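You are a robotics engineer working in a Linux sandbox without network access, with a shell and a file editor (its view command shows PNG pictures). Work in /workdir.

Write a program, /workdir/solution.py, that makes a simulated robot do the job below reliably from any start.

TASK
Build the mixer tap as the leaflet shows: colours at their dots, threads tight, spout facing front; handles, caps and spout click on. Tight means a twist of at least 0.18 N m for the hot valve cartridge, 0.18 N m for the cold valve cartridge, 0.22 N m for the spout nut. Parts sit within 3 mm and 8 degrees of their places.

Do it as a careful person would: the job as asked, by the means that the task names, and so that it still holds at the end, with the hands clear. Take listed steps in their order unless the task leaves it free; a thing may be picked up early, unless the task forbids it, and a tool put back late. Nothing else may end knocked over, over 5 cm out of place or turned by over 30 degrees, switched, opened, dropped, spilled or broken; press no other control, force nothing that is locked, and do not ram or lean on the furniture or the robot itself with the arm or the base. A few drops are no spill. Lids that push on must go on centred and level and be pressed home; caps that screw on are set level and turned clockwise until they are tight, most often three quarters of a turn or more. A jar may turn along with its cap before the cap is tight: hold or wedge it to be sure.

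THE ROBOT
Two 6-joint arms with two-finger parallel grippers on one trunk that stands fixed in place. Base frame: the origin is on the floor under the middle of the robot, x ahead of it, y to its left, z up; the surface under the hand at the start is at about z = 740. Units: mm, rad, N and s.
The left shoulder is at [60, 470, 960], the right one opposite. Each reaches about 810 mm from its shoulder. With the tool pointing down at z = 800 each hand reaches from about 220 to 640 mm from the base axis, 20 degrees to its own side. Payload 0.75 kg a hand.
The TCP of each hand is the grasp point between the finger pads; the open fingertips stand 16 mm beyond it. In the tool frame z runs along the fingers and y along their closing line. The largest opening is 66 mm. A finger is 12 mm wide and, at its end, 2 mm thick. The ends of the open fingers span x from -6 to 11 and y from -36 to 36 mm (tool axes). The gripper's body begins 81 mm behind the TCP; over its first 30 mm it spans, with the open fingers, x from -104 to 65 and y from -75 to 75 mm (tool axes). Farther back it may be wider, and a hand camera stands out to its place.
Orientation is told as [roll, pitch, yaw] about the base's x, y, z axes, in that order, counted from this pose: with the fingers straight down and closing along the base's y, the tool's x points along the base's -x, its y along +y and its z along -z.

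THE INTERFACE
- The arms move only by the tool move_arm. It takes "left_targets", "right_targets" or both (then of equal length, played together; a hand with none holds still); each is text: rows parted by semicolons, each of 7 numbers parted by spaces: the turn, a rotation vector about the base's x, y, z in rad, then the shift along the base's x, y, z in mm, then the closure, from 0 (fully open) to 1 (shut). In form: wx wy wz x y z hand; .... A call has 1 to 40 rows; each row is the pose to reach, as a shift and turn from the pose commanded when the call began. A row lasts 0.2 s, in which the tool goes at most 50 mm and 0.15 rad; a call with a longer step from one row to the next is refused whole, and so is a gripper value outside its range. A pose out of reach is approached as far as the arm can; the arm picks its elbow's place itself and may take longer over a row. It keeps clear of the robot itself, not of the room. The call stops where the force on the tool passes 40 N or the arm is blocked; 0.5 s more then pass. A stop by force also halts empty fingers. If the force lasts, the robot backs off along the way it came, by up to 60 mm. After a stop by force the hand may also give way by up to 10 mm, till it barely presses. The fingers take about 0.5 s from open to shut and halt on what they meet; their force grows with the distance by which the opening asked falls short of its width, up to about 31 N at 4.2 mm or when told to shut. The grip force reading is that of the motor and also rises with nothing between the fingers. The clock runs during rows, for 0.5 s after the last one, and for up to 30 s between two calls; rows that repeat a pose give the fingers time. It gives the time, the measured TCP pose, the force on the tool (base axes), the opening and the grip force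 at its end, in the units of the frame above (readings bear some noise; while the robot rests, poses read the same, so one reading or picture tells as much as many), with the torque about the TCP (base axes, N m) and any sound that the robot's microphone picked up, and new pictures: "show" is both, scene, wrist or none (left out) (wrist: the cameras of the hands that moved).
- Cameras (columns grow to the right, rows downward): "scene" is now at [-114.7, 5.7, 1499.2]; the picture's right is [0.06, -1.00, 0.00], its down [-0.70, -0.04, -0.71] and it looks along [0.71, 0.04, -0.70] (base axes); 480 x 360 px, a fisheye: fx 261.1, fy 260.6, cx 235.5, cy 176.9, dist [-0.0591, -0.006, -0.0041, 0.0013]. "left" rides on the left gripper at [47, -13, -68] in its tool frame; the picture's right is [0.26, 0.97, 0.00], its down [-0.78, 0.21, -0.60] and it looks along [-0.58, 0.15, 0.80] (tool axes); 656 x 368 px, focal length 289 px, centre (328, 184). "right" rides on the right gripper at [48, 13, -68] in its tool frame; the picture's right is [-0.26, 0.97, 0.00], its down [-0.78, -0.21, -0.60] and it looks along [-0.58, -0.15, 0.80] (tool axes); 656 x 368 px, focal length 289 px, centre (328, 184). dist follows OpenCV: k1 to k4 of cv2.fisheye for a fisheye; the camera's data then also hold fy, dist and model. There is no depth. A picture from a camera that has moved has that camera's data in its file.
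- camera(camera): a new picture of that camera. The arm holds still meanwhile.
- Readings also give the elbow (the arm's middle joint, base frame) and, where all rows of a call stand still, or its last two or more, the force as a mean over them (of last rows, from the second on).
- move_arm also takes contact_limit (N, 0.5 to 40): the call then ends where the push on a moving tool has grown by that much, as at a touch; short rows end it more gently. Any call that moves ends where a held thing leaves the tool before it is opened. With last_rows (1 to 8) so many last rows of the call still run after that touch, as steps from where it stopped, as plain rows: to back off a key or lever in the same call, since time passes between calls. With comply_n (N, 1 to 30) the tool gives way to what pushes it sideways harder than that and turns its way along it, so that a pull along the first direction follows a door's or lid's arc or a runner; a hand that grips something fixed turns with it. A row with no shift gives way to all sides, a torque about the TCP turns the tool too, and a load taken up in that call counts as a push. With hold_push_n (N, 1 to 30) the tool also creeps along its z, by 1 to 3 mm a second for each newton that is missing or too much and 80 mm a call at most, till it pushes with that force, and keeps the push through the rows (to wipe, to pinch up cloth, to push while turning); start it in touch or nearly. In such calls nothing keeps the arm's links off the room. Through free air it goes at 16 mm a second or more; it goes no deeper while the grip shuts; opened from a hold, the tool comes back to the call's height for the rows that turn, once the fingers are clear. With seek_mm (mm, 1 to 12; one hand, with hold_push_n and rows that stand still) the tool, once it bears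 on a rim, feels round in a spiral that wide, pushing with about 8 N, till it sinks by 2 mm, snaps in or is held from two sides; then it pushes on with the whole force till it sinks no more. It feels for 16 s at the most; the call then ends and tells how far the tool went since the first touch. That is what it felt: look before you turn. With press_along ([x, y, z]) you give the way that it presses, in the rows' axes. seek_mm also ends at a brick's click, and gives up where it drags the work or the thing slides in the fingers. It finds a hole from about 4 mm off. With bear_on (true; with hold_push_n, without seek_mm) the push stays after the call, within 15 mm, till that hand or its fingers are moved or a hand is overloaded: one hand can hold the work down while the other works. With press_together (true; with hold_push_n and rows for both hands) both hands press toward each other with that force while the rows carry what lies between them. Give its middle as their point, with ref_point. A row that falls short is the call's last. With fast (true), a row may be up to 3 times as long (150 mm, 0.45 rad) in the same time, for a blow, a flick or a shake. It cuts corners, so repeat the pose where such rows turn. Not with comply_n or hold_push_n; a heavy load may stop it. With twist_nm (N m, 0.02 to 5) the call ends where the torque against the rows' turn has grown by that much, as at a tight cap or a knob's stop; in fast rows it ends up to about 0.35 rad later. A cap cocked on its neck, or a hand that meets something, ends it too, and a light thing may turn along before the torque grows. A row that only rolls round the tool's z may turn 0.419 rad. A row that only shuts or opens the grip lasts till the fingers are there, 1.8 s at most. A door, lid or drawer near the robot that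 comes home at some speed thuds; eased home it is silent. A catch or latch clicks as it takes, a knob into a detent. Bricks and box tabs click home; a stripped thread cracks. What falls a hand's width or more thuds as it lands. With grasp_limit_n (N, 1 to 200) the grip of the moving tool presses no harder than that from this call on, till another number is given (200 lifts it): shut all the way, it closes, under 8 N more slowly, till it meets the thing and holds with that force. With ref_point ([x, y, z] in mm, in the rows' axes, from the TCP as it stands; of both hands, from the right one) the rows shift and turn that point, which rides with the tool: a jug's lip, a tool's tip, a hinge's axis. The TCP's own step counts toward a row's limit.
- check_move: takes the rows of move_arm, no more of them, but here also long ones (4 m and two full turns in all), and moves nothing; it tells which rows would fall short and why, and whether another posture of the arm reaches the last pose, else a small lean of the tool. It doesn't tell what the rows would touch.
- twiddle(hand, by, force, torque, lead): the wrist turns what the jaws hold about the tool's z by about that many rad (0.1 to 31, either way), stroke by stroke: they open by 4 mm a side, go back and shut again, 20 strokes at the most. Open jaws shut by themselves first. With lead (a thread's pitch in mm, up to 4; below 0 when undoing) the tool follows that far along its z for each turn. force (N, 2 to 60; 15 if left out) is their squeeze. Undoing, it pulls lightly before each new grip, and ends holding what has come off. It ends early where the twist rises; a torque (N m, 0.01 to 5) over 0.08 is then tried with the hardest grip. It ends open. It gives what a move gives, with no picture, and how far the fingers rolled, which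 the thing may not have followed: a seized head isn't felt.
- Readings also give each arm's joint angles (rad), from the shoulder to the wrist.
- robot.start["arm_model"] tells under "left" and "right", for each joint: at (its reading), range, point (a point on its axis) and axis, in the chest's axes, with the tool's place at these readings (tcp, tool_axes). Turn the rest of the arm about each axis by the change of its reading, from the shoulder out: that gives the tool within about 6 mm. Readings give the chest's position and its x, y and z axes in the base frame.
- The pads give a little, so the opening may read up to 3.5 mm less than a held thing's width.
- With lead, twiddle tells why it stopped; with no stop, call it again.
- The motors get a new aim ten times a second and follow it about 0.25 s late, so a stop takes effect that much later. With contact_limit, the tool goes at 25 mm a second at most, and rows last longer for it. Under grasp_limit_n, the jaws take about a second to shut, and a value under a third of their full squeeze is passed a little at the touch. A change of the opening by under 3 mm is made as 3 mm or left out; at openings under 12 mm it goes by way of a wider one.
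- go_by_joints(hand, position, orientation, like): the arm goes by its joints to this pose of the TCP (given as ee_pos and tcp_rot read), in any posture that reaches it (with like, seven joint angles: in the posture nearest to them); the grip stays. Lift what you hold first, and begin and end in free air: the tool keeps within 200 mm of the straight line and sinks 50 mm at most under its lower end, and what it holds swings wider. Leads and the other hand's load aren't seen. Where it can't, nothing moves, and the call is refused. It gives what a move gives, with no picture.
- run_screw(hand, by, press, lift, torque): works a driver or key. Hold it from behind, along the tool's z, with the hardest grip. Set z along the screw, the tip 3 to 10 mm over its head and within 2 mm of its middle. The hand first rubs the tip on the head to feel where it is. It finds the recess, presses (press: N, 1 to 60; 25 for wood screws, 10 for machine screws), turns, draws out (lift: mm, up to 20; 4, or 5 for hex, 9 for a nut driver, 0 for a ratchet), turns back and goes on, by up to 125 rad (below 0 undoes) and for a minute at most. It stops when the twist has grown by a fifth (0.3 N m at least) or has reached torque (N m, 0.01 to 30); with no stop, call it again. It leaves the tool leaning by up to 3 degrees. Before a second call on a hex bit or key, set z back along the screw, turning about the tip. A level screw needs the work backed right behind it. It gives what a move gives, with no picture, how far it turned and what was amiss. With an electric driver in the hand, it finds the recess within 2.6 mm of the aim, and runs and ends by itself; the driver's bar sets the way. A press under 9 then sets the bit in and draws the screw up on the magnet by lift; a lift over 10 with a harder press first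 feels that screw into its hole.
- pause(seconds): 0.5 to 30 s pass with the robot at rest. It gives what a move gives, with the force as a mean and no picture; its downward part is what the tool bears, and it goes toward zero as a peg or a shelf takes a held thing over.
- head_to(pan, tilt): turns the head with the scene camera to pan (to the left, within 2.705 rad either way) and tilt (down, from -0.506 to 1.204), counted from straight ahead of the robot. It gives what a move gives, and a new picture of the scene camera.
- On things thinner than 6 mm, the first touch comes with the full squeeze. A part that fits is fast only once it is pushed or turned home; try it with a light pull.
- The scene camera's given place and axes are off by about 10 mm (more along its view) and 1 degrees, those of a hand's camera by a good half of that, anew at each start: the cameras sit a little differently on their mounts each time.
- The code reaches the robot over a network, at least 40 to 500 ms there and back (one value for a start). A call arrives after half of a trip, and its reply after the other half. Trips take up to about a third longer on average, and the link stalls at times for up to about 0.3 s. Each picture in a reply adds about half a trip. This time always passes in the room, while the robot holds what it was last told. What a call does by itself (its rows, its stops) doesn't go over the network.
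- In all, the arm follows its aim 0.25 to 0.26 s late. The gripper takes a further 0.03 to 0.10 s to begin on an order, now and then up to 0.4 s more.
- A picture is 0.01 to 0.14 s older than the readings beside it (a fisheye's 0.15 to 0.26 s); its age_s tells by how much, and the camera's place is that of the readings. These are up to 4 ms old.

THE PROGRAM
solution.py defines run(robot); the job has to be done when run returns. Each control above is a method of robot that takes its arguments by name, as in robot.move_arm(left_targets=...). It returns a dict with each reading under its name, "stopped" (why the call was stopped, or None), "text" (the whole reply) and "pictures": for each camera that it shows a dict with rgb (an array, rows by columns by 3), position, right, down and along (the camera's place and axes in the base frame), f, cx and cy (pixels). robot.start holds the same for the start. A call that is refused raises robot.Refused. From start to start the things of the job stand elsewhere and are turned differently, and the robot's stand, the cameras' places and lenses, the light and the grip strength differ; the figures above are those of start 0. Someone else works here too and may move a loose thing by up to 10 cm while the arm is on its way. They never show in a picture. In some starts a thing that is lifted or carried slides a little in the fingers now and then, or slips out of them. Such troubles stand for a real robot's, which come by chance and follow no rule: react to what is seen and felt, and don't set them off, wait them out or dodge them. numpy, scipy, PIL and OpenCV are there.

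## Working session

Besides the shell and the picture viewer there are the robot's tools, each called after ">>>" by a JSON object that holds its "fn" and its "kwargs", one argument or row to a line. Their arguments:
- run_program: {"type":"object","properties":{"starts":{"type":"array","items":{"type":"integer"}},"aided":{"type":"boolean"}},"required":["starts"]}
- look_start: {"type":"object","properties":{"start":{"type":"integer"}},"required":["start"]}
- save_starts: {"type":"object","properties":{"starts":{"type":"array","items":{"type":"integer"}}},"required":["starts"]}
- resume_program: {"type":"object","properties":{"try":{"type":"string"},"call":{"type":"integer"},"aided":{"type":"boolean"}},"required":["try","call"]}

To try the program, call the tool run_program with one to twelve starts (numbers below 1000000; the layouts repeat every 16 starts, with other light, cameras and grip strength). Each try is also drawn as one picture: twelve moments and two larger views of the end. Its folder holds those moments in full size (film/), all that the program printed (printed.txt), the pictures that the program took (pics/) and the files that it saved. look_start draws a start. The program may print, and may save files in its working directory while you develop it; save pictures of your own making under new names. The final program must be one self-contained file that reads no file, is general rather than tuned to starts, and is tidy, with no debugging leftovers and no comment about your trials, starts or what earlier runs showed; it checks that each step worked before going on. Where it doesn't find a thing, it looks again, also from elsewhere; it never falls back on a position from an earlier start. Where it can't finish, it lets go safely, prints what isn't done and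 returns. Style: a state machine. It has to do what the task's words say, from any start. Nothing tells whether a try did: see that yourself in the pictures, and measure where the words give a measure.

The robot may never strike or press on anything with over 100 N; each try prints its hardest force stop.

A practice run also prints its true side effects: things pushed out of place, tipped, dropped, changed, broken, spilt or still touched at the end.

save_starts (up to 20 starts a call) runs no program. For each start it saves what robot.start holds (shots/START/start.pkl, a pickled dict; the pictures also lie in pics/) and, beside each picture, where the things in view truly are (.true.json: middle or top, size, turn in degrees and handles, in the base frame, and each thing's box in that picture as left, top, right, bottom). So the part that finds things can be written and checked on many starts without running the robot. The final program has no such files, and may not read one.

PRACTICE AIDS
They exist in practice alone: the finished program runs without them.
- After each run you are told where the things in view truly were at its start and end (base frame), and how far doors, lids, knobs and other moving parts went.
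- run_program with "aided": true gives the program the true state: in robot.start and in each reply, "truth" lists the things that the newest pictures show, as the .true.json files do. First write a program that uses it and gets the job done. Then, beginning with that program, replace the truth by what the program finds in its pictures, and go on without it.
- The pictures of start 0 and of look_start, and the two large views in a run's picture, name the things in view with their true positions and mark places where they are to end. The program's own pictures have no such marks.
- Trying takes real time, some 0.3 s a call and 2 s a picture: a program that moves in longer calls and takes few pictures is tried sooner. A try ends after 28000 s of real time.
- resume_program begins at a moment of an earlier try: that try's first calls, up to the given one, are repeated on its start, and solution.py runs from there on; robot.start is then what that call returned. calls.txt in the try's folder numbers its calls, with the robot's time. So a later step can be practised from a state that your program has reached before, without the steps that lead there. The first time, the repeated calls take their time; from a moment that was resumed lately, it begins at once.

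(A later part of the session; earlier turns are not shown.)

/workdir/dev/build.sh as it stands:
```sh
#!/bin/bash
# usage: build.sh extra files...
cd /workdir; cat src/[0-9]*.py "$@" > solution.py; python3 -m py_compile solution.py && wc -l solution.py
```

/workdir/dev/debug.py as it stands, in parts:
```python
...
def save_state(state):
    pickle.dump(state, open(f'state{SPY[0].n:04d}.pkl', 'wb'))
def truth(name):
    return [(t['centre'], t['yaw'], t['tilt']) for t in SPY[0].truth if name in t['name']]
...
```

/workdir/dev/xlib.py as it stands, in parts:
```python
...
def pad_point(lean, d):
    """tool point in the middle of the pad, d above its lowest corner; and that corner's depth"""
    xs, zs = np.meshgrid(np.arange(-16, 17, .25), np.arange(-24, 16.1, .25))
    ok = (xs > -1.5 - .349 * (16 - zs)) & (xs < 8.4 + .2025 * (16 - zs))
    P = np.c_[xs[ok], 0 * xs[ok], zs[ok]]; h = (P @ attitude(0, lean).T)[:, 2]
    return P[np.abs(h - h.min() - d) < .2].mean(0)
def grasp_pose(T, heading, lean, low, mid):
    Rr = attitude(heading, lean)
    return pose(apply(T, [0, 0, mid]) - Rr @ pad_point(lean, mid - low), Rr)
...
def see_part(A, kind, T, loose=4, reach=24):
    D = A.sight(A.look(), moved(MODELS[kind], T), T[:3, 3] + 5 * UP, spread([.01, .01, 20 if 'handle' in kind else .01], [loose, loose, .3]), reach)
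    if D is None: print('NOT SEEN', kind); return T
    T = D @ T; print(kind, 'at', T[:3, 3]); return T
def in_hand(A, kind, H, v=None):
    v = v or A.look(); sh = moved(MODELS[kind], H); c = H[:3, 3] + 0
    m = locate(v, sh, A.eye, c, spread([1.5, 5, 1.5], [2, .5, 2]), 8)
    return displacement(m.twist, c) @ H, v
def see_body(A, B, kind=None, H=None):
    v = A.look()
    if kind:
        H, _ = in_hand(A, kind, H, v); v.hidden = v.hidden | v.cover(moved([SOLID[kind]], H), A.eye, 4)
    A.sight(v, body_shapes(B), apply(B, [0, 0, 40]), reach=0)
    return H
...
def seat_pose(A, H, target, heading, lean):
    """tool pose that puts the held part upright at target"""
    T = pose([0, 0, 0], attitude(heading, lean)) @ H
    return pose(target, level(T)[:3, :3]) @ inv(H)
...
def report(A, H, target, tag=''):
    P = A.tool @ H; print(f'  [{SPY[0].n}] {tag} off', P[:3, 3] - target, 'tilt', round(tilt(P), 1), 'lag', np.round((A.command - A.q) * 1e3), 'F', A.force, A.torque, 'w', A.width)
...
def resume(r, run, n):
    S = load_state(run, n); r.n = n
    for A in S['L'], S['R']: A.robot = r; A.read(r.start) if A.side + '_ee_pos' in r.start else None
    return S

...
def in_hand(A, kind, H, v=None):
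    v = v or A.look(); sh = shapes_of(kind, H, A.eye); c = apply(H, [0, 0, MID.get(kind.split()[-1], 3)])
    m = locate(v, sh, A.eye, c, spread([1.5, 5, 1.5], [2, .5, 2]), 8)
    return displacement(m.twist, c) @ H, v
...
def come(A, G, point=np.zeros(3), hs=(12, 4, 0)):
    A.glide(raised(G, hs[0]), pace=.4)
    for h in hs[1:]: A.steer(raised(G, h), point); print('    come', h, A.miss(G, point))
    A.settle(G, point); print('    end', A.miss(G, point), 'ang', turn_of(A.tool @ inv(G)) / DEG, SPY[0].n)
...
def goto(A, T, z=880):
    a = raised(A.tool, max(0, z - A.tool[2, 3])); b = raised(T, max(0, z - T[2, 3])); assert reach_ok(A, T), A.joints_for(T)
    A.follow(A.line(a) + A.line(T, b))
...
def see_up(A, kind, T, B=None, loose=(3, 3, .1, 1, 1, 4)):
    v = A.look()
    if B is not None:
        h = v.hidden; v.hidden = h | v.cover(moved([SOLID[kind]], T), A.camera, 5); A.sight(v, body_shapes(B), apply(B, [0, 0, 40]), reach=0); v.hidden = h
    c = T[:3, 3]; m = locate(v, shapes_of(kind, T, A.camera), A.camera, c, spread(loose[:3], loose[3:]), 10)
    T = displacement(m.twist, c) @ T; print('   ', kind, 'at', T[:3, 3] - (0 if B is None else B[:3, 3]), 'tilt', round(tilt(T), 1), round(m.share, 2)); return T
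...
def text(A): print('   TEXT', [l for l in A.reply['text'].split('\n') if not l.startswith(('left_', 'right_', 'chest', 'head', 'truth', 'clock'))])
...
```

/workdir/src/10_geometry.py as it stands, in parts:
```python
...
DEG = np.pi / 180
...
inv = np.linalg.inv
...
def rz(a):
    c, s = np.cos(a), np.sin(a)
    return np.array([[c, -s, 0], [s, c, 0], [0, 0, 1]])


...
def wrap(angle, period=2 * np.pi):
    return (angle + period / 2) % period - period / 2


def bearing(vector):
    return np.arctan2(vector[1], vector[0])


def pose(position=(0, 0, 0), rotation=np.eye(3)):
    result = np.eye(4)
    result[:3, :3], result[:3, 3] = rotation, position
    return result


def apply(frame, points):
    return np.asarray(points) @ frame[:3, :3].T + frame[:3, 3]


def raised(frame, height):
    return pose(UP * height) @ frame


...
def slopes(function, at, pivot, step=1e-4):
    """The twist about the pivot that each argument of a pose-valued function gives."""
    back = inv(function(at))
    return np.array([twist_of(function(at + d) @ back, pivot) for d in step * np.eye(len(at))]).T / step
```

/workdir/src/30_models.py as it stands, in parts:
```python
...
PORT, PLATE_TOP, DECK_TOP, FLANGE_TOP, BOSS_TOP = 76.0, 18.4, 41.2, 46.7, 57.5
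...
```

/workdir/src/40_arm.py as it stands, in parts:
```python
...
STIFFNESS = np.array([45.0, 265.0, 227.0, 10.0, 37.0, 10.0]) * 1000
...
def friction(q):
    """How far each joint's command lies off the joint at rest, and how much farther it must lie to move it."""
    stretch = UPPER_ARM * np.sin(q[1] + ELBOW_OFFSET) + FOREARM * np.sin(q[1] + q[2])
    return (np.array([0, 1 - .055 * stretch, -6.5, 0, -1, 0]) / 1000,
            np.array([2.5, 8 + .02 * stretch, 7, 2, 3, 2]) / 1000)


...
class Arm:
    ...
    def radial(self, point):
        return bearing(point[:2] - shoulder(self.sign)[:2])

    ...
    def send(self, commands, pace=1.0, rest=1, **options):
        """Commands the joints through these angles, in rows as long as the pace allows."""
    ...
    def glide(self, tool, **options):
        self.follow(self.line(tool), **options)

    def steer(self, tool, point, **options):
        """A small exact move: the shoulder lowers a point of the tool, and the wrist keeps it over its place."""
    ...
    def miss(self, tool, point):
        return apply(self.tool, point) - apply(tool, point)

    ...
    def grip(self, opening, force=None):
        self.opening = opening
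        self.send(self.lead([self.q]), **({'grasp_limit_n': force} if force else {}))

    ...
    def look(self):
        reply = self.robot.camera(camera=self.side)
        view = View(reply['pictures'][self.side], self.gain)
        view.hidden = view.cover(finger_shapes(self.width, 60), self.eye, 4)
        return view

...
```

```bash
cd /workdir; cat >> dev/xlib.py <<'EOF'
def take(A, kind, T, h, lean, low, mid, opening, force=200, z=900):
    A.opening = opening
    goto(A, raised(grasp_pose(T, h, lean, low, mid), 45), z); T = see_part(A, kind, T)
    if 'handle' in kind: h += wrap(bearing(T[:3, 0]) + np.pi / 4 - h, np.pi / 2)
    G = grasp_pose(T, h, lean, low, mid); come(A, G, pad_point(lean, mid - low)); H = inv(A.tool) @ T
    A.grip(0, force); print('width', A.width); H[1, 3] = 0
    A.glide(raised(A.tool, 40), pace=.4); H, _ = in_hand(A, kind, H); return H
def over(A, B, kind, H, tg, h, lean, above, z=900):
    goto(A, raised(seat_pose(A, H, tg, h, lean), above + 20), z); H = see_body(A, B, kind, H)
    P = seat_pose(A, H, tg, h, lean); come(A, raised(P, above), H[:3, 3], (8, 3, 0)); report(A, H, tg, 'hover'); return H, P
def sink(A, H, P, tg, zs):
    for z in zs:
        A.steer(raised(P, z), H[:3, 3]); report(A, H, tg, f'z{z}')
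        if A.miss(raised(P, z), H[:3, 3])[2] > 2.5: break
def press(A, H, tg, forces):
    q = A.q; point = apply(A.tool, H[:3, 3])
    for F in forces:
        tau = slopes(A.tool_at, q, point)[3:].T @ [0, 0, -F]; sag, play = friction(q)
        A.send([q + sag + play * np.tanh(tau / 500) + tau / STIFFNESS], pace=.1); report(A, H, tg, f'F{F}')
        if 'click' in A.reply['text'] or A.reply['stopped']: text(A); break
EOF
cat > dev/e4.py <<'EOF'
def main(r):
    S = resume(r, 19, 254); L, R, B = S['L'], S['R'], S['B']
    L.grip(44); L.glide(raised(L.tool, 70))
    T = pose([427, 458, 740.]); H = take(L, 'shroud', T, L.radial(T[:3, 3]), 0, 20, 26, 60)
    tg = apply(B, [0, PORT, DECK_TOP]); h = L.radial(tg)
    H, P = over(L, B, 'shroud', H, tg, h, 0, 45, 920); H = see_body(L, B, 'shroud', H); P = seat_pose(L, H, tg, h, 0)
    come(L, raised(P, 24), H[:3, 3], (8, 3, 0)); H = see_body(L, B, 'shroud', H); P = seat_pose(L, H, tg, h, 0)
    sink(L, H, P, tg, (20, 15, 10, 5, 1, -2, -4)); L.look(); print(truth('shroud')); L.grip(60); L.glide(raised(L.tool, 50), pace=.4); see_up(L, 'shroud', pose(tg), B); print(truth('shroud')); save_state(S)
    T = pose([316, 438, 740.], rz(5 * DEG)); H = take(L, 'red handle', T, L.radial(T[:3, 3]), 0, 14, 19, 40)
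    tg = apply(B, [0, PORT, 99.3]); h = -45 * DEG
    H, P = over(L, B, 'red handle', H, tg, h, 0, 4, 920); H = see_body(L, B, 'red handle', H); P = seat_pose(L, H, tg, h, 0); S['H'] = H; save_state(S)
    sink(L, H, P, tg, (1, -2, -5, -8, -11, -14, -17, -20)); L.look(); print(truth('hot cross')); press(L, H, tg, (5, 10, 15, 20, 25, 30)); L.look(); print(truth('hot cross'))
    L.grip(40); L.glide(raised(L.tool, 40), pace=.4); see_up(L, 'red handle', pose(apply(B, [0, PORT, 82])), B); print(truth('hot cross')); save_state(S)
EOF
dev/build.sh dev/debug.py dev/xlib.py dev/e4.py
```

```text
825 solution.py
```

>>> {"fn": "resume_program", "kwargs": {
  "try": "019_start4",
  "call": 254,
  "aided": true
}}

```text
start 4: the program ran to its end; ended at 460 s after 71 calls; force stops 0; side effects: none; picture: runs/020_start4/film.png
truly, at the start (base frame, mm): valve seal middle [309.0, 134.0, 743.0], turned 67.0 degrees; chrome shroud middle [427.0, 458.0, 759.0], turned 64.0 degrees; valve seal middle [604.0, 140.0, 743.0], turned -167.0 degrees; chrome shroud middle [441.0, -91.0, 759.0], turned 30.0 degrees; nylon gland ring middle [432.0, 334.0, 743.0], turned -37.0 degrees; spout nut middle [353.0, 205.0, 750.0], turned -152.0 degrees; swan neck spout middle [539.0, -160.0, 835.0], turned -90.0 degrees; hot valve cartridge middle [406.0, 89.0, 753.0], turned 13.0 degrees; cold valve cartridge middle [610.0, 436.0, 753.0], turned 131.0 degrees; hot cross handle middle [316.0, 438.0, 755.0], turned 5.0 degrees; cold cross handle middle [574.0, -44.0, 755.0], turned 0.0 degrees; hot index cap middle [373.0, 299.0, 746.0], turned -135.0 degrees; cold index cap middle [369.0, 101.0, 746.0], turned 8.0 degrees
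truly, at the end (base frame, mm): chrome shroud middle [495.0, 223.0, 822.0], turned 38.0 degrees; chrome shroud middle [441.0, -91.0, 759.0], turned 30.0 degrees; spout nut middle [353.0, 205.0, 750.0], turned -152.0 degrees; swan neck spout middle [539.0, -160.0, 835.0], turned -90.0 degrees; cold valve cartridge middle [610.0, 436.0, 753.0], turned 131.0 degrees; hot cross handle middle [495.0, 211.0, 855.0], turned 3.0 degrees; cold cross handle middle [574.0, -44.0, 755.0], turned 0.0 degrees; leaflet middle [759.0, 165.0, 873.0], turned -88.0 degrees
 end [ 4.65 -1.1   8.12] ang [8.48 3.53 1.2 ] 285
  [286] fit 0.93 101 r[ 1.4  1.5 -0.2] t[ 0.8 -0.9 -1.2]
  [286] fit 1.00 215 r[-0.  0.  0.] t[-0.  -0.3  0.1]
  [287] z20 off [ 5.78 -1.93 31.  ] tilt 10.7 lag [ -4. -16.  38.  14. -36. -23.] F [-9.3  5.4 -0.2] [-0.14 -0.05  0.  ] w 36.7
[([498.0, 221.0, 832.0], 39.0, 11), ([441.0, -91.0, 759.0], 30.0, 0)]
  [291] fit 0.92 233 r[-0.  -0.1 -0.1] t[0.7 0.3 0.3]
  [291] fit 0.26 17 r[-1.  -6.8 -0. ] t[-1.2  0.3 -0. ]
    shroud at [-1.24 76.26 41.18] tilt 6.9 0.26
[([495.0, 223.0, 822.0], 41.0, 23), ([441.0, -91.0, 759.0], 30.0, 0)]
  [293] fit 0.78 70 r[ 0.  -0.   0.1] t[-0.9  0.1 -1. ]
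red handle at [315.12 438.1  739.8 ]
    come 4 [-5.69 -0.82  4.27]
    come 0 [-6.14 -0.18  0.18]
    end [-3.32 -0.66  1.45] ang [10.34  1.27  0.86] 300
width 23.8
  [303] fit 0.61 58 r[-5.3 -1.1 -1.2] t[ 2.1 -1.8 -0.3]
  [305] fit 0.72 69 r[-2.7 -0.4  1.3] t[ 0.3 -0.2 -0.2]
  [305] fit 0.99 242 r[-0. -0. -0.] t[ 0.1 -0.1  0.3]
    come 3 [ 5.53 -1.37 12.76]
    come 0 [ 4.61 -0.89 10.49]
    end [ 4.05 -0.9   9.85] ang [7.24 3.38 0.68] 312
  [312] hover off [ 4.05 -0.9  13.85] tilt 8.0 lag [ -3.  -6.  27.  15. -23. -23.] F [-8.5  4.5 -1. ] [-0.11 -0.04 -0.03] w 23.8
  [313] fit 0.65 62 r[-0.3 -0.   0.3] t[ 0.  0. -0.]
  [313] fit 0.97 207 r[ 0.  -0.1 -0.1] t[ 0.1 -0.  -0. ]
  [314] z1 off [ 4.4  -0.95  9.97] tilt 9.5 lag [ -4. -12.  35.  18. -28. -26.] F [-8.5  5.5 -2. ] [-0.13 -0.1   0.01] w 23.8
[([495.0, 223.0, 866.0], 2.0, 9)]
  [316] F5 off [ 5.84 -3.59 12.12] tilt 9.6 lag [ -5. -10.  29.  16. -25. -25.] F [-9.2  5.7 -1.4] [-0.09 -0.04 -0.01] w 23.8
  [317] F10 off [ 5.04 -5.82  7.53] tilt 9.6 lag [ -5. -14.  44.  19. -36. -25.] F [-1.4  0.7  1. ] [0.09 0.12 0.  ] w 23.8
  [318] F15 off [ 4.04 -8.29  3.12] tilt 9.1 lag [ -6.  -6.  38.  22. -30. -27.] F [ 2.2 -1.3  1.7] [0.13 0.07 0.  ] w 23.8
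  [319] F20 off [ 3.14 -9.36  1.9 ] tilt 9.1 lag [ -6.   1.  43.  28. -39. -27.] F [-5.   3.7  6.2] [ 0.16 -0.01 -0.01] w 23.8
  [320] F25 off [  3.71 -10.63   0.61] tilt 8.7 lag [ -5.   7.  52.  33. -45. -27.] F [-3.   4.2 11. ] [ 0.33  0.11 -0.04] w 23.8
  [321] F30 off [  4.67 -13.29  -1.76] tilt 8.0 lag [ -4.  14.  55.  35. -41. -25.] F [ 4.3 -0.7 15.6] [ 0.38  0.02 -0.12] w 23.8
[([495.0, 211.0, 855.0], 3.0, 21)]
  [325] fit 0.95 231 r[ 0. -0. -0.] t[0.2 0.1 0.1]
  [325] fit 0.14 10 r[-0.3  7.1 -0. ] t[1.8 0.3 2.3]
    red handle at [ 1.85 76.29 84.28] tilt 7.2 0.14
[([495.0, 211.0, 855.0], 3.0, 22)]
real 66 cpu 3 calls 325
```

```bash
cd /workdir; head -40 runs/020*/printed.txt | cut -c1-150; python3 dev/sh.py 20 -c 5 -s .55 --crop 300,100,1000,736
```

```text
  [258] fit 0.98 85 r[-0.  0.  0.] t[-0.7 -0.6 -0.5]
shroud at [426.39 457.46 739.88]
    come 4 [-0.94 -1.    5.39]
    come 0 [-1.26 -0.78  3.02]
    end [-0.06 -1.1   3.06] ang [10.06  4.95  1.19] 265
width 36.7
  [268] fit 0.15 15 r[0.2 3.9 0. ] t[ 1.8 -0.2  3.5]
  [270] fit 0.10 10 r[-1.3 -1.5 -0.1] t[ 0.6 -0.5  1.2]
  [270] fit 0.89 244 r[-0. -0. -0.] t[ 0.1  0.1 -0.2]
    come 3 [ 5.07 -2.73 14.2 ]
    come 0 [ 3.34 -1.85 11.38]
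    end [ 3.88 -2.4  10.9 ] ang [9.81 3.95 2.07] 277
  [277] hover off [ 3.88 -2.4  55.9 ] tilt 10.6 lag [ -6. -15.  34.  16. -31. -23.] F [-8.2  6.1 -1. ] [-0.14 -0.06 -0.03] w 36.7
  [278] fit 0.68 73 r[-4.4 -4.5 -0.8] t[-3.9 -3.1 -1.6]
  [278] fit 0.93 192 r[ 0.   0.1 -0. ] t[ 0.2  0.1 -0.2]
    come 3 [ 4.01 -0.68 15.26]
    come 0 [ 4.94 -0.38  9.69]
    end [ 4.65 -1.1   8.12] ang [8.48 3.53 1.2 ] 285
  [286] fit 0.93 101 r[ 1.4  1.5 -0.2] t[ 0.8 -0.9 -1.2]
  [286] fit 1.00 215 r[-0.  0.  0.] t[-0.  -0.3  0.1]
  [287] z20 off [ 5.78 -1.93 31.  ] tilt 10.7 lag [ -4. -16.  38.  14. -36. -23.] F [-9.3  5.4 -0.2] [-0.14 -0.05  0.  ] w 36.7
[([498.0, 221.0, 832.0], 39.0, 11), ([441.0, -91.0, 759.0], 30.0, 0)]
  [291] fit 0.92 233 r[-0.  -0.1 -0.1] t[0.7 0.3 0.3]
  [291] fit 0.26 17 r[-1.  -6.8 -0. ] t[-1.2  0.3 -0. ]
    shroud at [-1.24 76.26 41.18] tilt 6.9 0.26
[([495.0, 223.0, 822.0], 41.0, 23), ([441.0, -91.0, 759.0], 30.0, 0)]
  [293] fit 0.78 70 r[ 0.  -0.   0.1] t[-0.9  0.1 -1. ]
red handle at [315.12 438.1  739.8 ]
    come 4 [-5.69 -0.82  4.27]
    come 0 [-6.14 -0.18  0.18]
    end [-3.32 -0.66  1.45] ang [10.34  1.27  0.86] 300
width 23.8
  [303] fit 0.61 58 r[-5.3 -1.1 -1.2] t[ 2.1 -1.8 -0.3]
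  [305] fit 0.72 69 r[-2.7 -0.4  1.3] t[ 0.3 -0.2 -0.2]
  [305] fit 0.99 242 r[-0. -0. -0.] t[ 0.1 -0.1  0.3]
    come 3 [ 5.53 -1.37 12.76]
    come 0 [ 4.61 -0.89 10.49]
    end [ 4.05 -0.9   9.85] ang [7.24 3.38 0.68] 312
  [312] hover off [ 4.05 -0.9  13.85] tilt 8.0 lag [ -3.  -6.  27.  15. -23. -23.] F [-8.5  4.5 -1. ] [-0.11 -0.04 -0.03] w 23.8
  [313] fit 0.65 62 r[-0.3 -0.   0.3] t[ 0.  0. -0.]
18 (1400, 1925, 3)
```

View /workdir/pics/m.png

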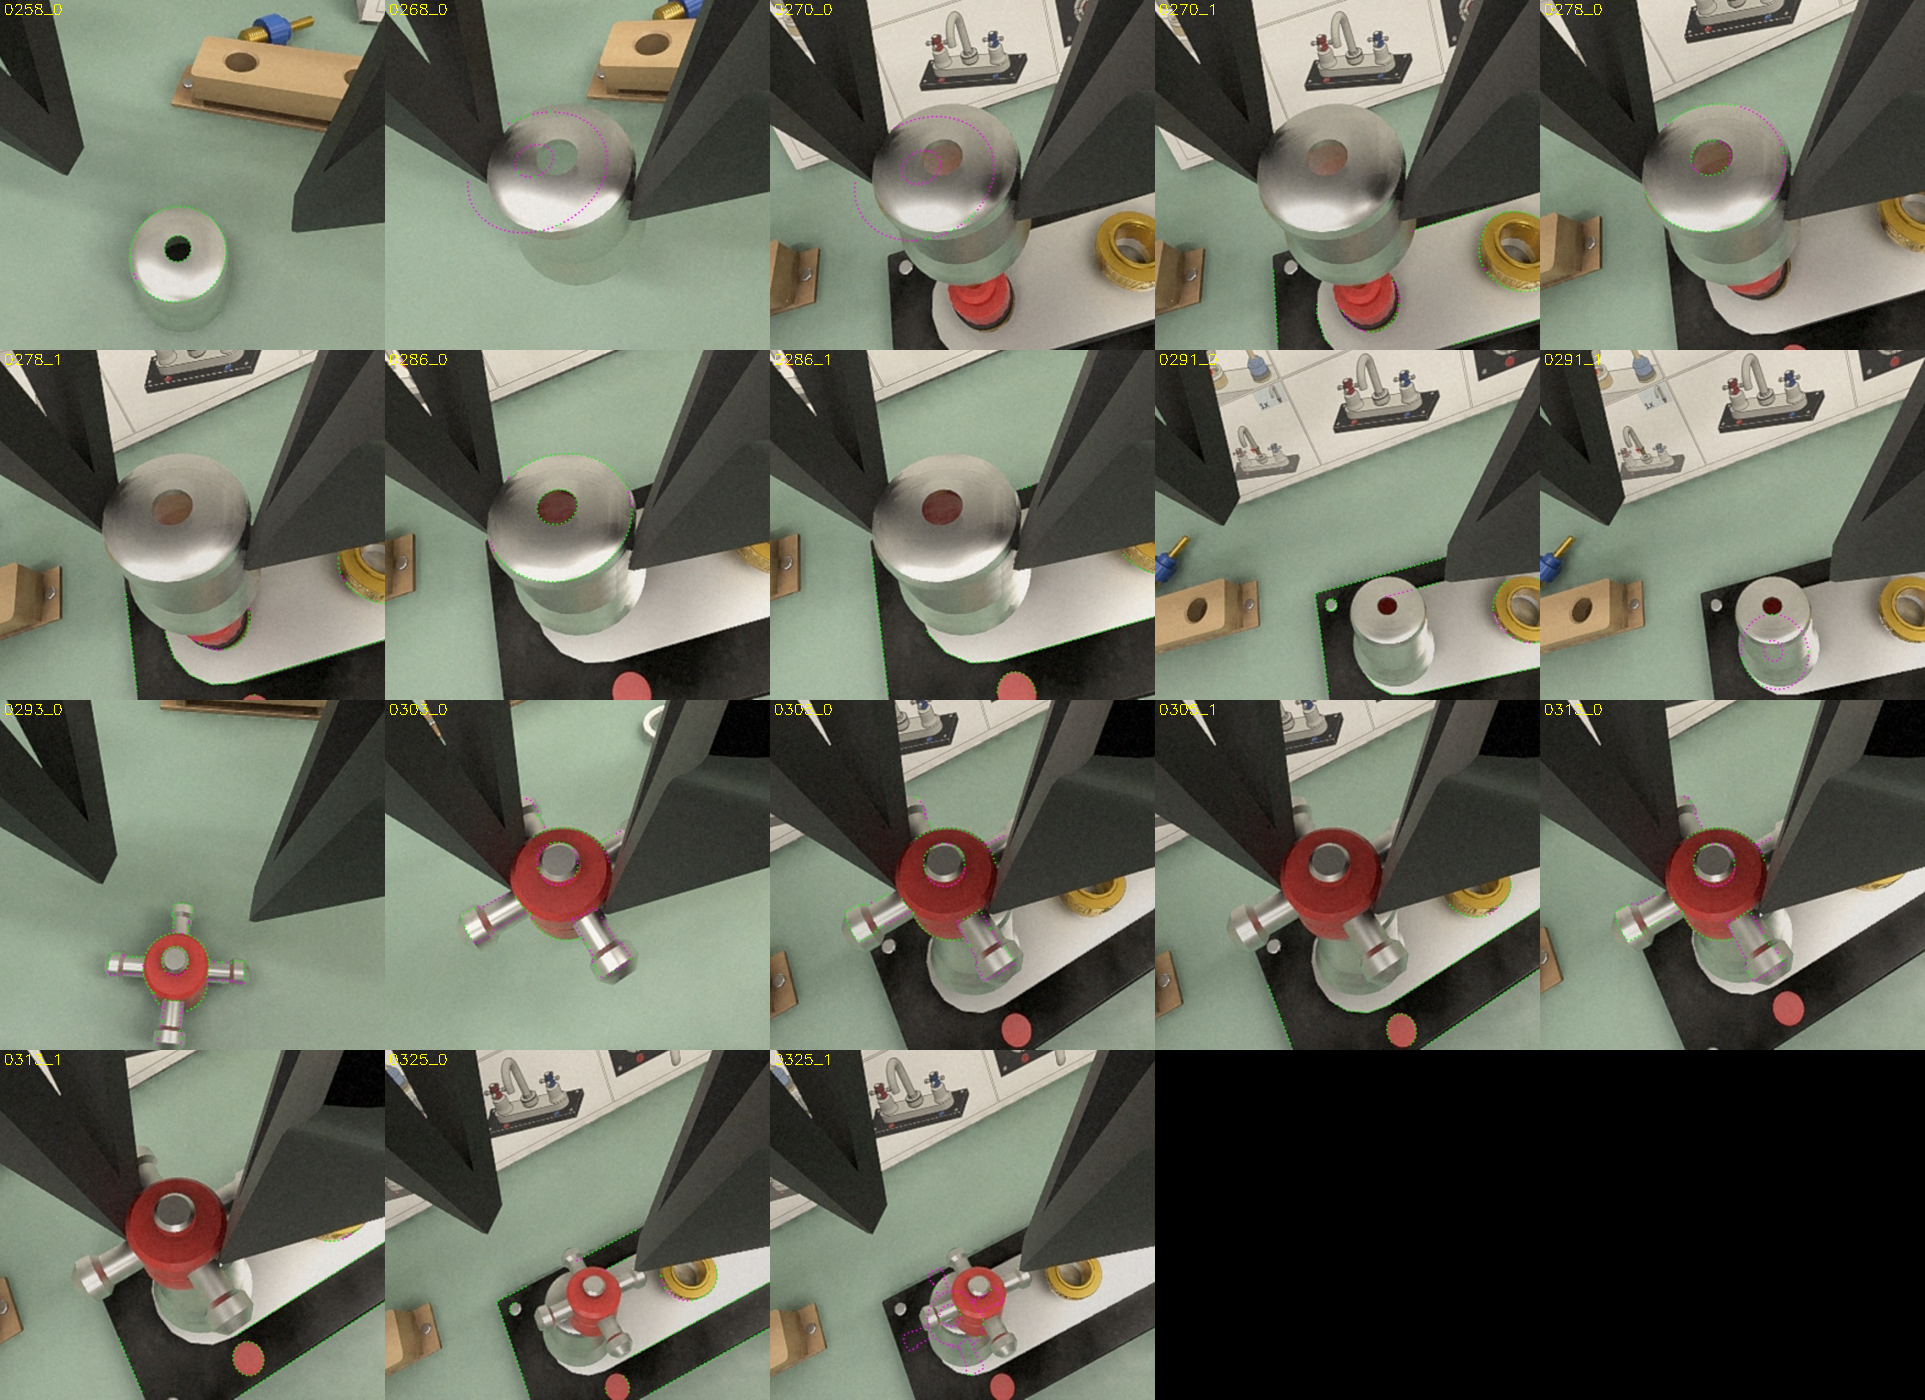

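```bash
cd /workdir; sed -i "s/    L.grip(44); L.glide(raised(L.tool, 70))/    L.grip(44); L.glide(raised(L.tool, 70)); L.anchor(L.joints_for(raised(L.tool, 20))); state(L)/" dev/e4.py; dev/build.sh dev/debug.py dev/xlib.py dev/e4.py
```

```text
825 solution.py
```

>>> {"fn": "resume_program", "kwargs": {
  "try": "019_start4",
  "call": 254,
  "aided": true
}}

```text
start 4: the program ran to its end; ended at 452 s after 72 calls; force stops 0; side effects: none; picture: runs/021_start4/film.png
truly, at the start (base frame, mm): valve seal middle [309.0, 134.0, 743.0], turned 67.0 degrees; chrome shroud middle [427.0, 458.0, 759.0], turned 64.0 degrees; valve seal middle [604.0, 140.0, 743.0], turned -167.0 degrees; chrome shroud middle [441.0, -91.0, 759.0], turned 30.0 degrees; nylon gland ring middle [432.0, 334.0, 743.0], turned -37.0 degrees; spout nut middle [353.0, 205.0, 750.0], turned -152.0 degrees; swan neck spout middle [539.0, -160.0, 835.0], turned -90.0 degrees; hot valve cartridge middle [406.0, 89.0, 753.0], turned 13.0 degrees; cold valve cartridge middle [610.0, 436.0, 753.0], turned 131.0 degrees; hot cross handle middle [316.0, 438.0, 755.0], turned 5.0 degrees; cold cross handle middle [574.0, -44.0, 755.0], turned 0.0 degrees; hot index cap middle [373.0, 299.0, 746.0], turned -135.0 degrees; cold index cap middle [369.0, 101.0, 746.0], turned 8.0 degrees
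truly, at the end (base frame, mm): chrome shroud middle [491.0, 226.0, 801.0], turned 37.0 degrees; chrome shroud middle [441.0, -91.0, 759.0], turned 30.0 degrees; spout nut middle [353.0, 205.0, 750.0], turned -152.0 degrees; swan neck spout middle [539.0, -160.0, 835.0], turned -90.0 degrees; cold valve cartridge middle [610.0, 436.0, 753.0], turned 131.0 degrees; hot cross handle middle [490.0, 226.0, 841.0], turned 0.0 degrees; cold cross handle middle [574.0, -44.0, 755.0], turned 0.0 degrees; cold index cap middle [369.0, 101.0, 746.0], turned 8.0 degrees; leaflet middle [759.0, 165.0, 873.0], turned -88.0 degrees
4 0.32]
    end [0.04 0.34 0.32] ang [0.17 0.2  0.16] 295
width 23.5
  [298] fit 0.71 69 r[-0.2  0.2  0.3] t[-0.2  0.3  1.4]
  [300] fit 0.67 65 r[0.1 0.  0.4] t[ 0.1 -0.1 -0. ]
  [300] fit 0.99 244 r[ 0.1  0.1 -0.1] t[0.  0.3 0. ]
    come 3 [ 1.13 -1.3   2.94]
    come 0 [ 0.27 -0.85  0.  ]
    end [-0.25  0.06  0.08] ang [0.21 0.23 0.  ] 307
  [307] hover off [-0.25  0.06  4.08] tilt 0.3 lag [ -0. -26.  -7.  -0.  -5.  -0.] F [ 1.5 -1.3 -0.6] [ 0.    0.14 -0.02] w 23.5
  [308] fit 0.68 65 r[-0.2 -0.3 -0.2] t[ 0.1 -0.  -0.1]
  [308] fit 1.00 261 r[-0.   0.   0.1] t[ 0.1 -0.2  0. ]
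  [309] z1 off [ 0.59 -0.38  2.44] tilt 0.3 lag [-0. -7. -7.  0. -2.  1.] F [-4.7  2.7 -0.9] [-0.02  0.02 -0.01] w 23.5
  [310] z-2 off [ 0.74 -0.37 -1.63] tilt 0.3 lag [ 0. -7. -6. -0. -2.  3.] F [-2.6  2.  -0.1] [ 0.04  0.14 -0.01] w 23.5
  [311] z-5 off [ 0.83 -0.48 -3.75] tilt 0.4 lag [-1. -4. -7.  2.  3.  1.] F [-7.   3.4  2.7] [-0.01  0.02  0.01] w 23.5
  [312] z-8 off [ 0.01  0.15 -8.56] tilt 0.8 lag [ 0. -6. -5.  0. -3.  4.] F [-4.   2.4  0.1] [ 0.01  0.   -0.01] w 23.5
  [313] z-11 off [ -0.16  -0.04 -11.64] tilt 1.1 lag [-1. -9. -3.  1. -8.  4.] F [-5.1  4.  -0.4] [-0.03 -0.04 -0.03] w 23.5
  [314] z-14 off [ -0.21  -0.1  -13.59] tilt 1.2 lag [ -0. -10.  -4.  -1.  -8.   5.] F [-7.   3.7  0. ] [ 0.01 -0.02 -0.03] w 23.5
  [315] z-17 off [  0.22  -0.33 -13.69] tilt 1.1 lag [ 0. -3. -6. -3. -6.  5.] F [-3.2  1.7  2.9] [0.07 0.09 0.03] w 23.5
[([490.0, 226.0, 842.0], -1.0, 1)]
  [317] F5 off [  0.44  -0.33 -14.32] tilt 1.0 lag [-0.  2.  2.  1.  4. -0.] F [ 4.6 -2.5 14.4] [0.12 0.1  0.  ] w 23.5
  [318] F10 off [  0.04  -0.07 -14.17] tilt 1.1 lag [-0. 12.  8.  1.  1. -0.] F [ 0.4  0.1 10.4] [-0.06 -0.24 -0.02] w 23.5
  [319] F15 off [ -0.22   0.06 -14.77] tilt 1.1 lag [-0. 21. 11.  2.  2. -0.] F [ 1.8 -1.3 17.2] [ 0.   -0.2  -0.02] w 23.5
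  [320] ~~ heard: snap
  [320] F20 off [ -0.06  -0.03 -15.67] tilt 0.9 lag [-0. 30. 14.  2.  6. -0.] F [ 3.9 -3.  19.4] [ 0.1  -0.08 -0.01] w 23.5
  [321] F25 off [ -0.08  -0.02 -15.75] tilt 0.9 lag [-0. 39. 20.  2.  4. -0.] F [ 5.3 -2.6 25. ] [ 0.17  0.06 -0.05] w 23.5
  [322] F30 off [  0.09  -0.08 -16.05] tilt 0.9 lag [-0. 48. 25.  2.  4. -0.] F [ 8.1 -4.4 29.3] [ 0.2   0.12 -0.08] w 23.8
[([490.0, 226.0, 841.0], -1.0, 0)]
  [326] fit 1.00 209 r[0. 0. 0.] t[-0.2  0.1  0. ]
  [326] fit 0.77 79 r[-0.4 -0.3  0. ] t[ 0.2 -0.2  2.1]
    red handle at [ 0.24 75.81 84.13] tilt 0.5 0.77
[([490.0, 226.0, 841.0], 0.0, 0)]
real 65 cpu 2 calls 326
```

```bash
cd /workdir; head -40 runs/021*/printed.txt | cut -c1-150; python3 dev/sh.py 21 -c 5 -s .5 --crop 300,100,1000,736
```

```text
  [257]  tcp [489.07 223.86 904.15] lag [  0. -18. -14.  -0.   2.   0.] F [-4.1  2.6 -1.1] T [-0.1  -0.07  0.05] w 44.4 0.1
  [259] fit 0.98 89 r[-0.  0.  0.] t[-0.8 -0.6 -0.4]
shroud at [426.29 457.46 739.9 ]
    come 4 [ 0.34 -0.67  4.08]
    come 0 [-0.29 -0.36 -0.45]
    end [-0.29 -0.36 -0.45] ang [0.04 0.05 0.03] 262
width 36.0
  [265] fit 0.71 71 r[-0.  -0.  -0.1] t[ 0.2 -0.1  0.6]
  [267] fit 0.93 95 r[ 0.1 -0.3 -0.3] t[-0.1  0.1  0.1]
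  [267] fit 0.92 326 r[ 0.   0.1 -0.1] t[-0.1  0.3 -0.1]
    come 3 [-0.66  0.01  2.64]
    come 0 [-0.41 -0.05  1.56]
    end [-0.66  0.38  0.41] ang [ 0.94  0.89 -0.1 ] 274
  [274] hover off [-0.66  0.38 45.41] tilt 1.3 lag [  0. -26.  -5.  -3.  -3.   0.] F [-3.7  0.9 -1.9] [-0.09 -0.08  0.01] w 36.0
  [275] fit 0.96 98 r[ 0.1 -0.3 -0.2] t[-0.1  0.   0.1]
  [275] fit 0.97 291 r[0.  0.  0.1] t[ 0.2 -0.   0.1]
    come 3 [0.36 0.08 4.18]
    come 0 [ 1.35 -0.28  0.98]
    end [ 0.13 -0.59 -0.31] ang [ 0.17  0.74 -0.06] 279
  [280] fit 0.96 98 r[-0.   0.2 -0.2] t[ 0.1 -0.  -0.1]
  [280] fit 0.99 262 r[-0.1  0.   0. ] t[-0.3 -0.3 -0.1]
  [281] z20 off [-0.86  0.32 19.16] tilt 1.5 lag [ 0. -8. -6. -1. -7.  3.] F [-5.3  2.5  0.5] [0.08 0.1  0.01] w 36.0
  [282] z15 off [-0.22  0.06 15.51] tilt 1.5 lag [ 0. -8. -5. -1. -7.  5.] F [-4.9  1.9  0.1] [ 0.11  0.12 -0.01] w 36.0
  [283] z10 off [-0.46  0.09 10.44] tilt 1.8 lag [-0. -8. -4. -0. -9.  3.] F [-6.9  3.  -0.5] [-0.07 -0.05  0.  ] w 36.0
  [284] z5 off [-0.36  0.02  6.97] tilt 1.9 lag [-0. -4. -6. -1. -8.  1.] F [-4.6  1.7  3. ] [0.04 0.1  0.01] w 36.0
  [285] z1 off [-0.51  0.12  2.  ] tilt 2.1 lag [ 0. -2. -7. -1. -8. -1.] F [-2.7  1.   3.1] [ 0.05  0.13 -0.01] w 36.0
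  [286] z-2 off [ 0.19 -0.36  0.76] tilt 1.9 lag [-0.  3. -7. -1. -6. -3.] F [-4.8  2.8  6.2] [0.02 0.15 0.04] w 36.0
[([491.0, 226.0, 802.0], 37.0, 0), ([441.0, -91.0, 759.0], 30.0, 0)]
  [290] fit 1.00 300 r[ 0. -0. -0.] t[ 0.   0.1 -0. ]
  [290] fit 0.78 70 r[ 0.3  0.5 -0. ] t[ 0.5 -0.1  1.1]
    shroud at [ 0.49 75.91 42.33] tilt 0.6 0.78
[([491.0, 226.0, 801.0], 37.0, 0), ([441.0, -91.0, 759.0], 30.0, 0)]
  [292] fit 0.80 78 r[ 0.  -0.   0.8] t[-1.3 -0.3 -1.1]
red handle at [314.81 437.73 739.78]
    come 4 [-0.2   0.01  3.43]
    come 0 [0.04 0.34 0.32]
    end [0.04 0.34 0.32] ang [0.17 0.2  0.16] 295
width 23.5
  [298] fit 0.71 69 r[-0.2  0.2  0.3] t[-0.2  0.3  1.4]
  [300] fit 0.67 65 r[0.1 0.  0.4] t[ 0.1 -0.1 -0. ]
18 (1272, 1750, 3)
```

View /workdir/pics/m.png

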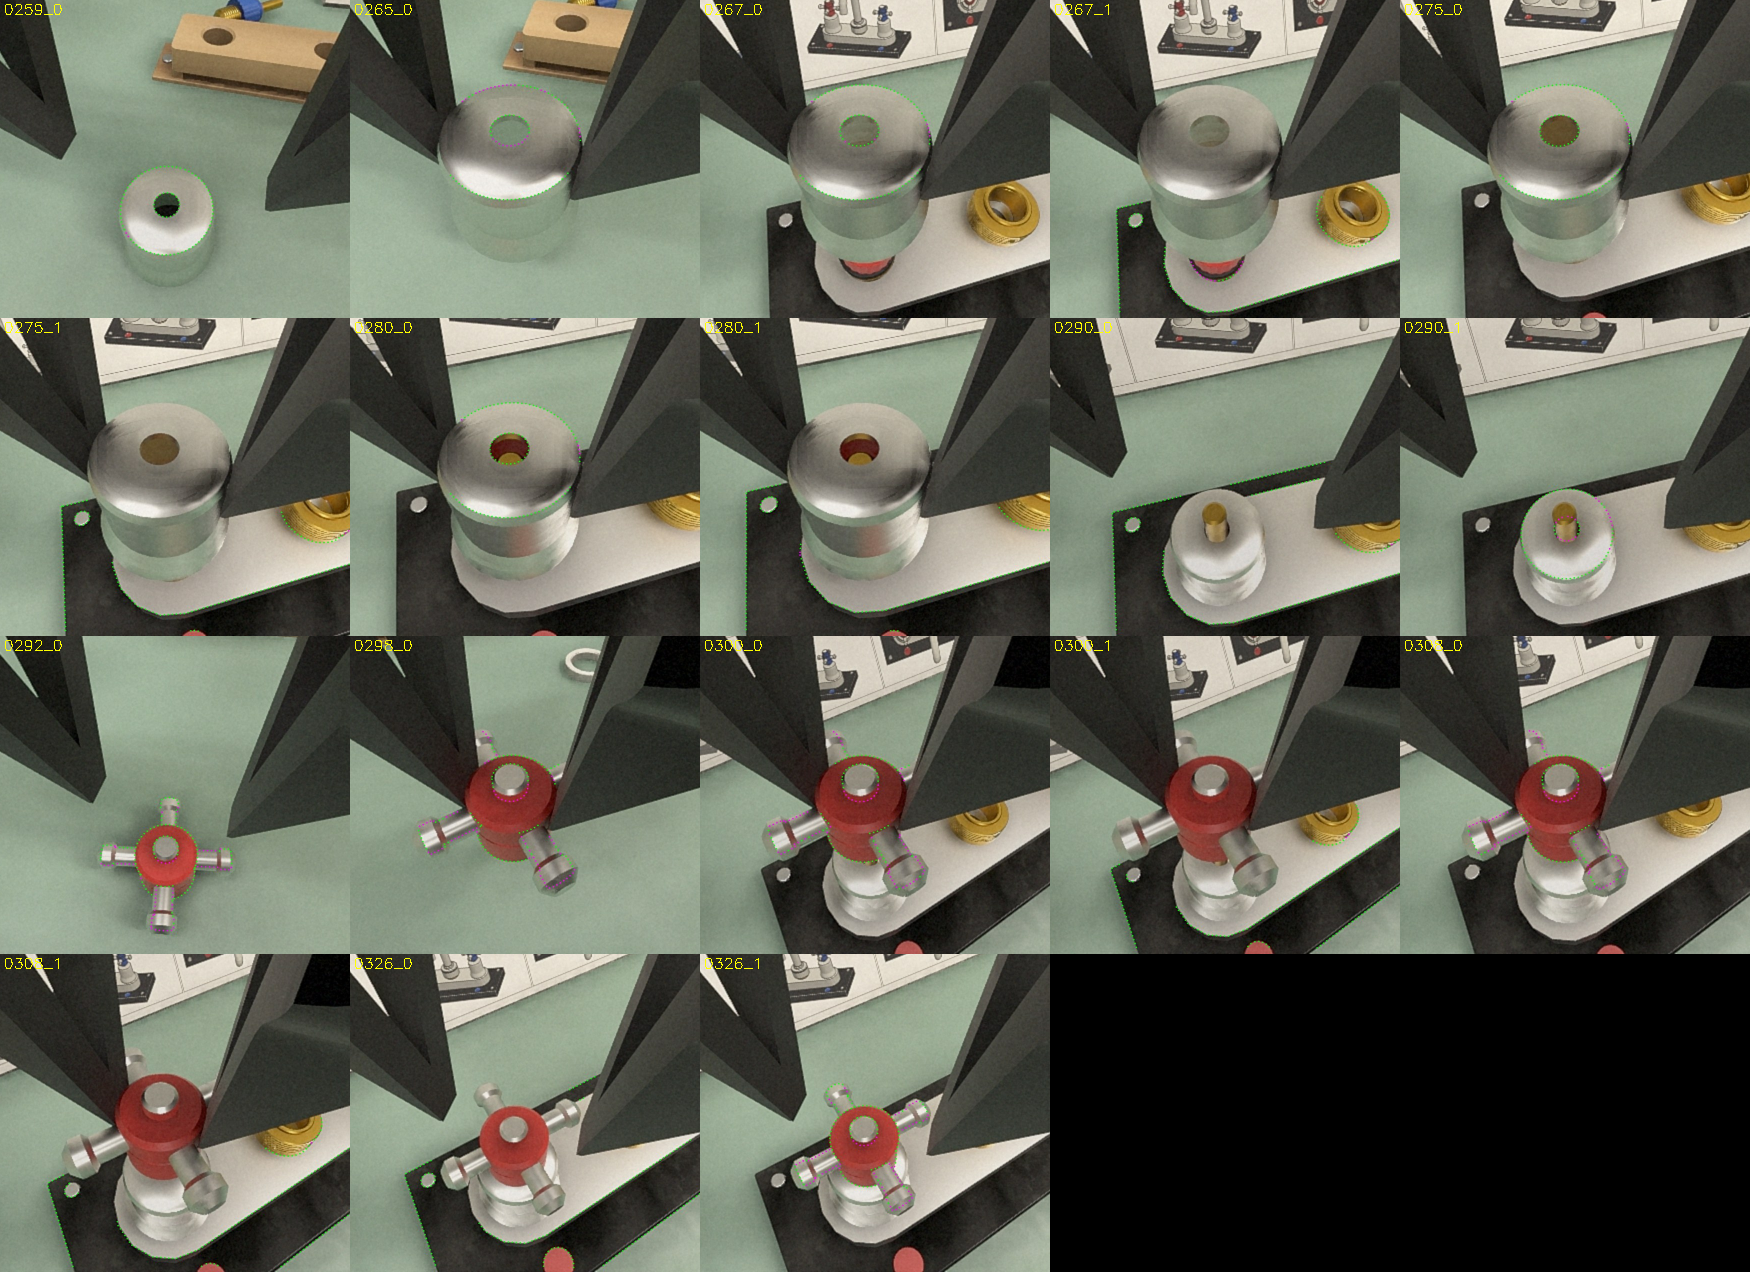

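```bash
cd /workdir; sed -i "s/if 'click' in A.reply\['text'\] or/if 'snap' in A.reply['text'] or/" dev/xlib.py; cat > dev/e4.py <<'EOF'
def main(r):
    S = resume(r, 21, 326); L, R, B = S['L'], S['R'], S['B']
    T = pose([373, 299, 740.]); H = take(L, 'red cap', T, L.radial(T[:3, 3]), 0, 2, 5, 36, z=920)
    tg = apply(B, [0, PORT, 115.5]); h = -45 * DEG
    H, P = over(L, B, 'red cap', H, tg, h, 0, 4, 920); H = see_body(L, B, 'red cap', H); P = seat_pose(L, H, tg, h, 0); S['H'] = H; save_state(S)
    sink(L, H, P, tg, (1, -2, -5, -8, -11)); L.look(); print(truth('hot index')); press(L, H, tg, (4, 7, 10, 15, 20, 25)); L.look(); print(truth('hot index'))
    L.grip(36); L.glide(raised(L.tool, 40), pace=.4); see_up(L, 'red cap', pose(apply(B, [0, PORT, 111])), B); print(truth('hot index')); save_state(S)
    T = pose([432, 334, 740.]); H = take(L, 'ring', T, L.radial(T[:3, 3]), 0, 1.2, 4, 50, 10, z=920)
    tg = apply(B, [0, 0, BOSS_TOP]); h = -90 * DEG + 90 * DEG
    h = -75 * DEG
    H, P = over(L, B, 'ring', H, tg, h, 0, 6, 920); H = see_body(L, B, 'ring', H); P = seat_pose(L, H, tg, h, 0)
    sink(L, H, P, tg, (4, 1, -1)); L.grip(50); L.glide(raised(L.tool, 40), pace=.4); see_up(L, 'ring', pose(tg), B); print(truth('gland')); save_state(S)
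    T = pose([353, 205, 740.]); H = take(L, 'nut', T, L.radial(T[:3, 3]), 0, 6, 11, 62, 200, z=920)
    tg = apply(B, [0, 0, BOSS_TOP + 6.5])
    H, P = over(L, B, 'nut', H, tg, h, 0, 4, 920); H = see_body(L, B, 'nut', H); P = seat_pose(L, H, tg, h, 0); S['H'] = H; save_state(S)
    sink(L, H, P, tg, (1, -2, -5, -8, -11, -14)); L.look(); print(truth('spout nut'), truth('gland')); save_state(S)
EOF
dev/build.sh dev/debug.py dev/xlib.py dev/e4.py
```

```text
828 solution.py
```

>>> {"fn": "resume_program", "kwargs": {
  "try": "021_start4",
  "call": 326,
  "aided": true
}}

```text
start 4: the program ran to its end; ended at 544 s after 74 calls; force stops 0; side effects: hk gland is still touched; picture: runs/022_start4/film.png
truly, at the start (base frame, mm): valve seal middle [309.0, 134.0, 743.0], turned 67.0 degrees; chrome shroud middle [427.0, 458.0, 759.0], turned 64.0 degrees; valve seal middle [604.0, 140.0, 743.0], turned -167.0 degrees; chrome shroud middle [441.0, -91.0, 759.0], turned 30.0 degrees; nylon gland ring middle [432.0, 334.0, 743.0], turned -37.0 degrees; spout nut middle [353.0, 205.0, 750.0], turned -152.0 degrees; swan neck spout middle [539.0, -160.0, 835.0], turned -90.0 degrees; hot valve cartridge middle [406.0, 89.0, 753.0], turned 13.0 degrees; cold valve cartridge middle [610.0, 436.0, 753.0], turned 131.0 degrees; hot cross handle middle [316.0, 438.0, 755.0], turned 5.0 degrees; cold cross handle middle [574.0, -44.0, 755.0], turned 0.0 degrees; hot index cap middle [373.0, 299.0, 746.0], turned -135.0 degrees; cold index cap middle [369.0, 101.0, 746.0], turned 8.0 degrees
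truly, at the end (base frame, mm): chrome shroud middle [491.0, 226.0, 801.0], turned 37.0 degrees; valve seal middle [492.0, 73.0, 792.0], turned -177.0 degrees; chrome shroud middle [441.0, -91.0, 759.0], turned 30.0 degrees; nylon gland ring middle [491.0, 149.0, 801.0], turned -89.0 degrees; spout nut middle [490.0, 150.0, 804.0], turned 177.0 degrees; swan neck spout middle [539.0, -160.0, 835.0], turned -90.0 degrees; cold valve cartridge middle [610.0, 436.0, 753.0], turned 131.0 degrees; hot cross handle middle [490.0, 226.0, 841.0], turned 0.0 degrees; cold cross handle middle [574.0, -44.0, 755.0], turned 0.0 degrees; cold index cap middle [369.0, 101.0, 746.0], turned 8.0 degrees; leaflet middle [759.0, 165.0, 873.0], turned -88.0 degrees
39 -0.71  0.23]
    end [-0.37  0.27  0.28] ang [0.4  0.25 0.19] 362
width 32.4
  [365] fit 0.61 77 r[ 1.  -2.5  0. ] t[-0.1 -0.1  0.6]
  [367] fit 0.80 101 r[-0.2 -0.5  0.1] t[-0.5  0.1  0.4]
  [367] fit 0.95 253 r[-0.2 -0.1  0. ] t[ 0.2 -0.3  0.2]
    come 3 [ 0.95 -2.12  5.95]
    come 0 [-0.05 -0.21 -2.22]
    end [-0.05 -0.21 -2.22] ang [ 0.24  0.29 -0.19] 370
  [370] hover off [-0.05 -0.21  3.78] tilt 0.4 lag [-0. -6. -7. -2.  6.  5.] F [-3.5  1.6  0.8] [-0.06 -0.09  0.  ] w 32.2
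  [371] fit 0.89 112 r[-0.9  0.7  0.1] t[-0.3  0.1  0.4]
  [371] fit 0.93 291 r[-0.1 -0.  -0. ] t[-0.2 -0.1 -0.2]
  [372] z4 off [ 1.09 -0.54  7.38] tilt 1.4 lag [  0. -29.   7.  -0. -12.   5.] F [-5.1  3.7 -0.8] [-0.01 -0.05  0.  ] w 32.2
  [375] fit 0.96 286 r[ 0.1 -0.1  0. ] t[0.4 0.3 0.1]
  [375] fit 0.93 100 r[-1.3 -0.6 -0. ] t[ 0.   0.  -0.1]
    ring at [ 0.04  0.04 57.35] tilt 1.5 0.93
[([490.0, 150.0, 801.0], -88.0, 0)]
  [377] fit 0.82 99 r[-0. -0.  0.] t[ 0.1  0.  -0.2]
nut at [353.07 205.04 739.95]
    come 4 [0.18 0.49 2.48]
    come 0 [-0.11  0.33  0.03]
    end [-0.11  0.33  0.03] ang [ 0.27  0.06 -0.07] 380
width 42.5
  [383] fit 0.60 91 r[ 0.  -2.9  0.3] t[ 2.5 -0.4 -1.3]
  [385] fit 0.53 80 r[ 0.1  2.7 -0.3] t[ 0.9 -0.6 -1.5]
  [385] fit 0.97 192 r[-0.1 -0.1 -0. ] t[ 0.3 -0.2  0.5]
    come 3 [-0.02  0.15  3.09]
    come 0 [ 0.63 -0.08  1.08]
    end [ 0.8  -0.15 -1.49] ang [ 0.15  0.47 -0.18] 392
  [392] hover off [ 0.8  -0.15  2.51] tilt 0.5 lag [ -0. -29.  -7.   4.   5.   5.] F [-0.6 -0.4 -1.7] [-0.07 -0.07 -0.05] w 42.5
  [393] fit 0.54 80 r[-0.1  0.4  0.1] t[-2.3  0.9  2.3]
  [393] fit 0.89 224 r[-0.1 -0.  -0. ] t[-0.1 -0.  -0.4]
  [394] z1 off [ 1.36 -0.91  0.81] tilt 1.3 lag [ -0. -29.  -6.  -1.   8.   3.] F [ 1.6 -0.9 -2.2] [-0.14 -0.09  0.01] w 42.5
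  [395] z-2 off [ 0.6  -0.3  -0.11] tilt 1.5 lag [ 0. -8. -8.  0.  4.  4.] F [-0.8  0.4  0.9] [0.03 0.16 0.01] w 42.5
  [396] z-5 off [ 1.32 -0.97 -3.86] tilt 1.4 lag [-1. -5. -7.  1.  2.  3.] F [0.  0.2 1.7] [0.08 0.15 0.01] w 42.5
  [397] z-8 off [ -0.47   0.42 -10.16] tilt 2.1 lag [  0. -10.  -6.  -1.   2.   4.] F [-5.1  3.5  0.2] [-0.05 -0.11  0.01] w 42.2
  [398] z-11 off [ -0.4    0.35 -10.15] tilt 2.1 lag [-0. -8. -6.  0. -8.  4.] F [-9.1  6.   2.3] [ 0.1  -0.14 -0.01] w 42.2
  [399] z-14 off [ -0.24   0.29 -10.21] tilt 2.1 lag [  0.  -2.  -5.   0. -12.   4.] F [-8.   5.3  7. ] [0.24 0.13 0.04] w 42.2
[([490.0, 150.0, 804.0], 177.0, 0)] [([491.0, 149.0, 801.0], -89.0, 0)]
real 82 cpu 2 calls 400
```

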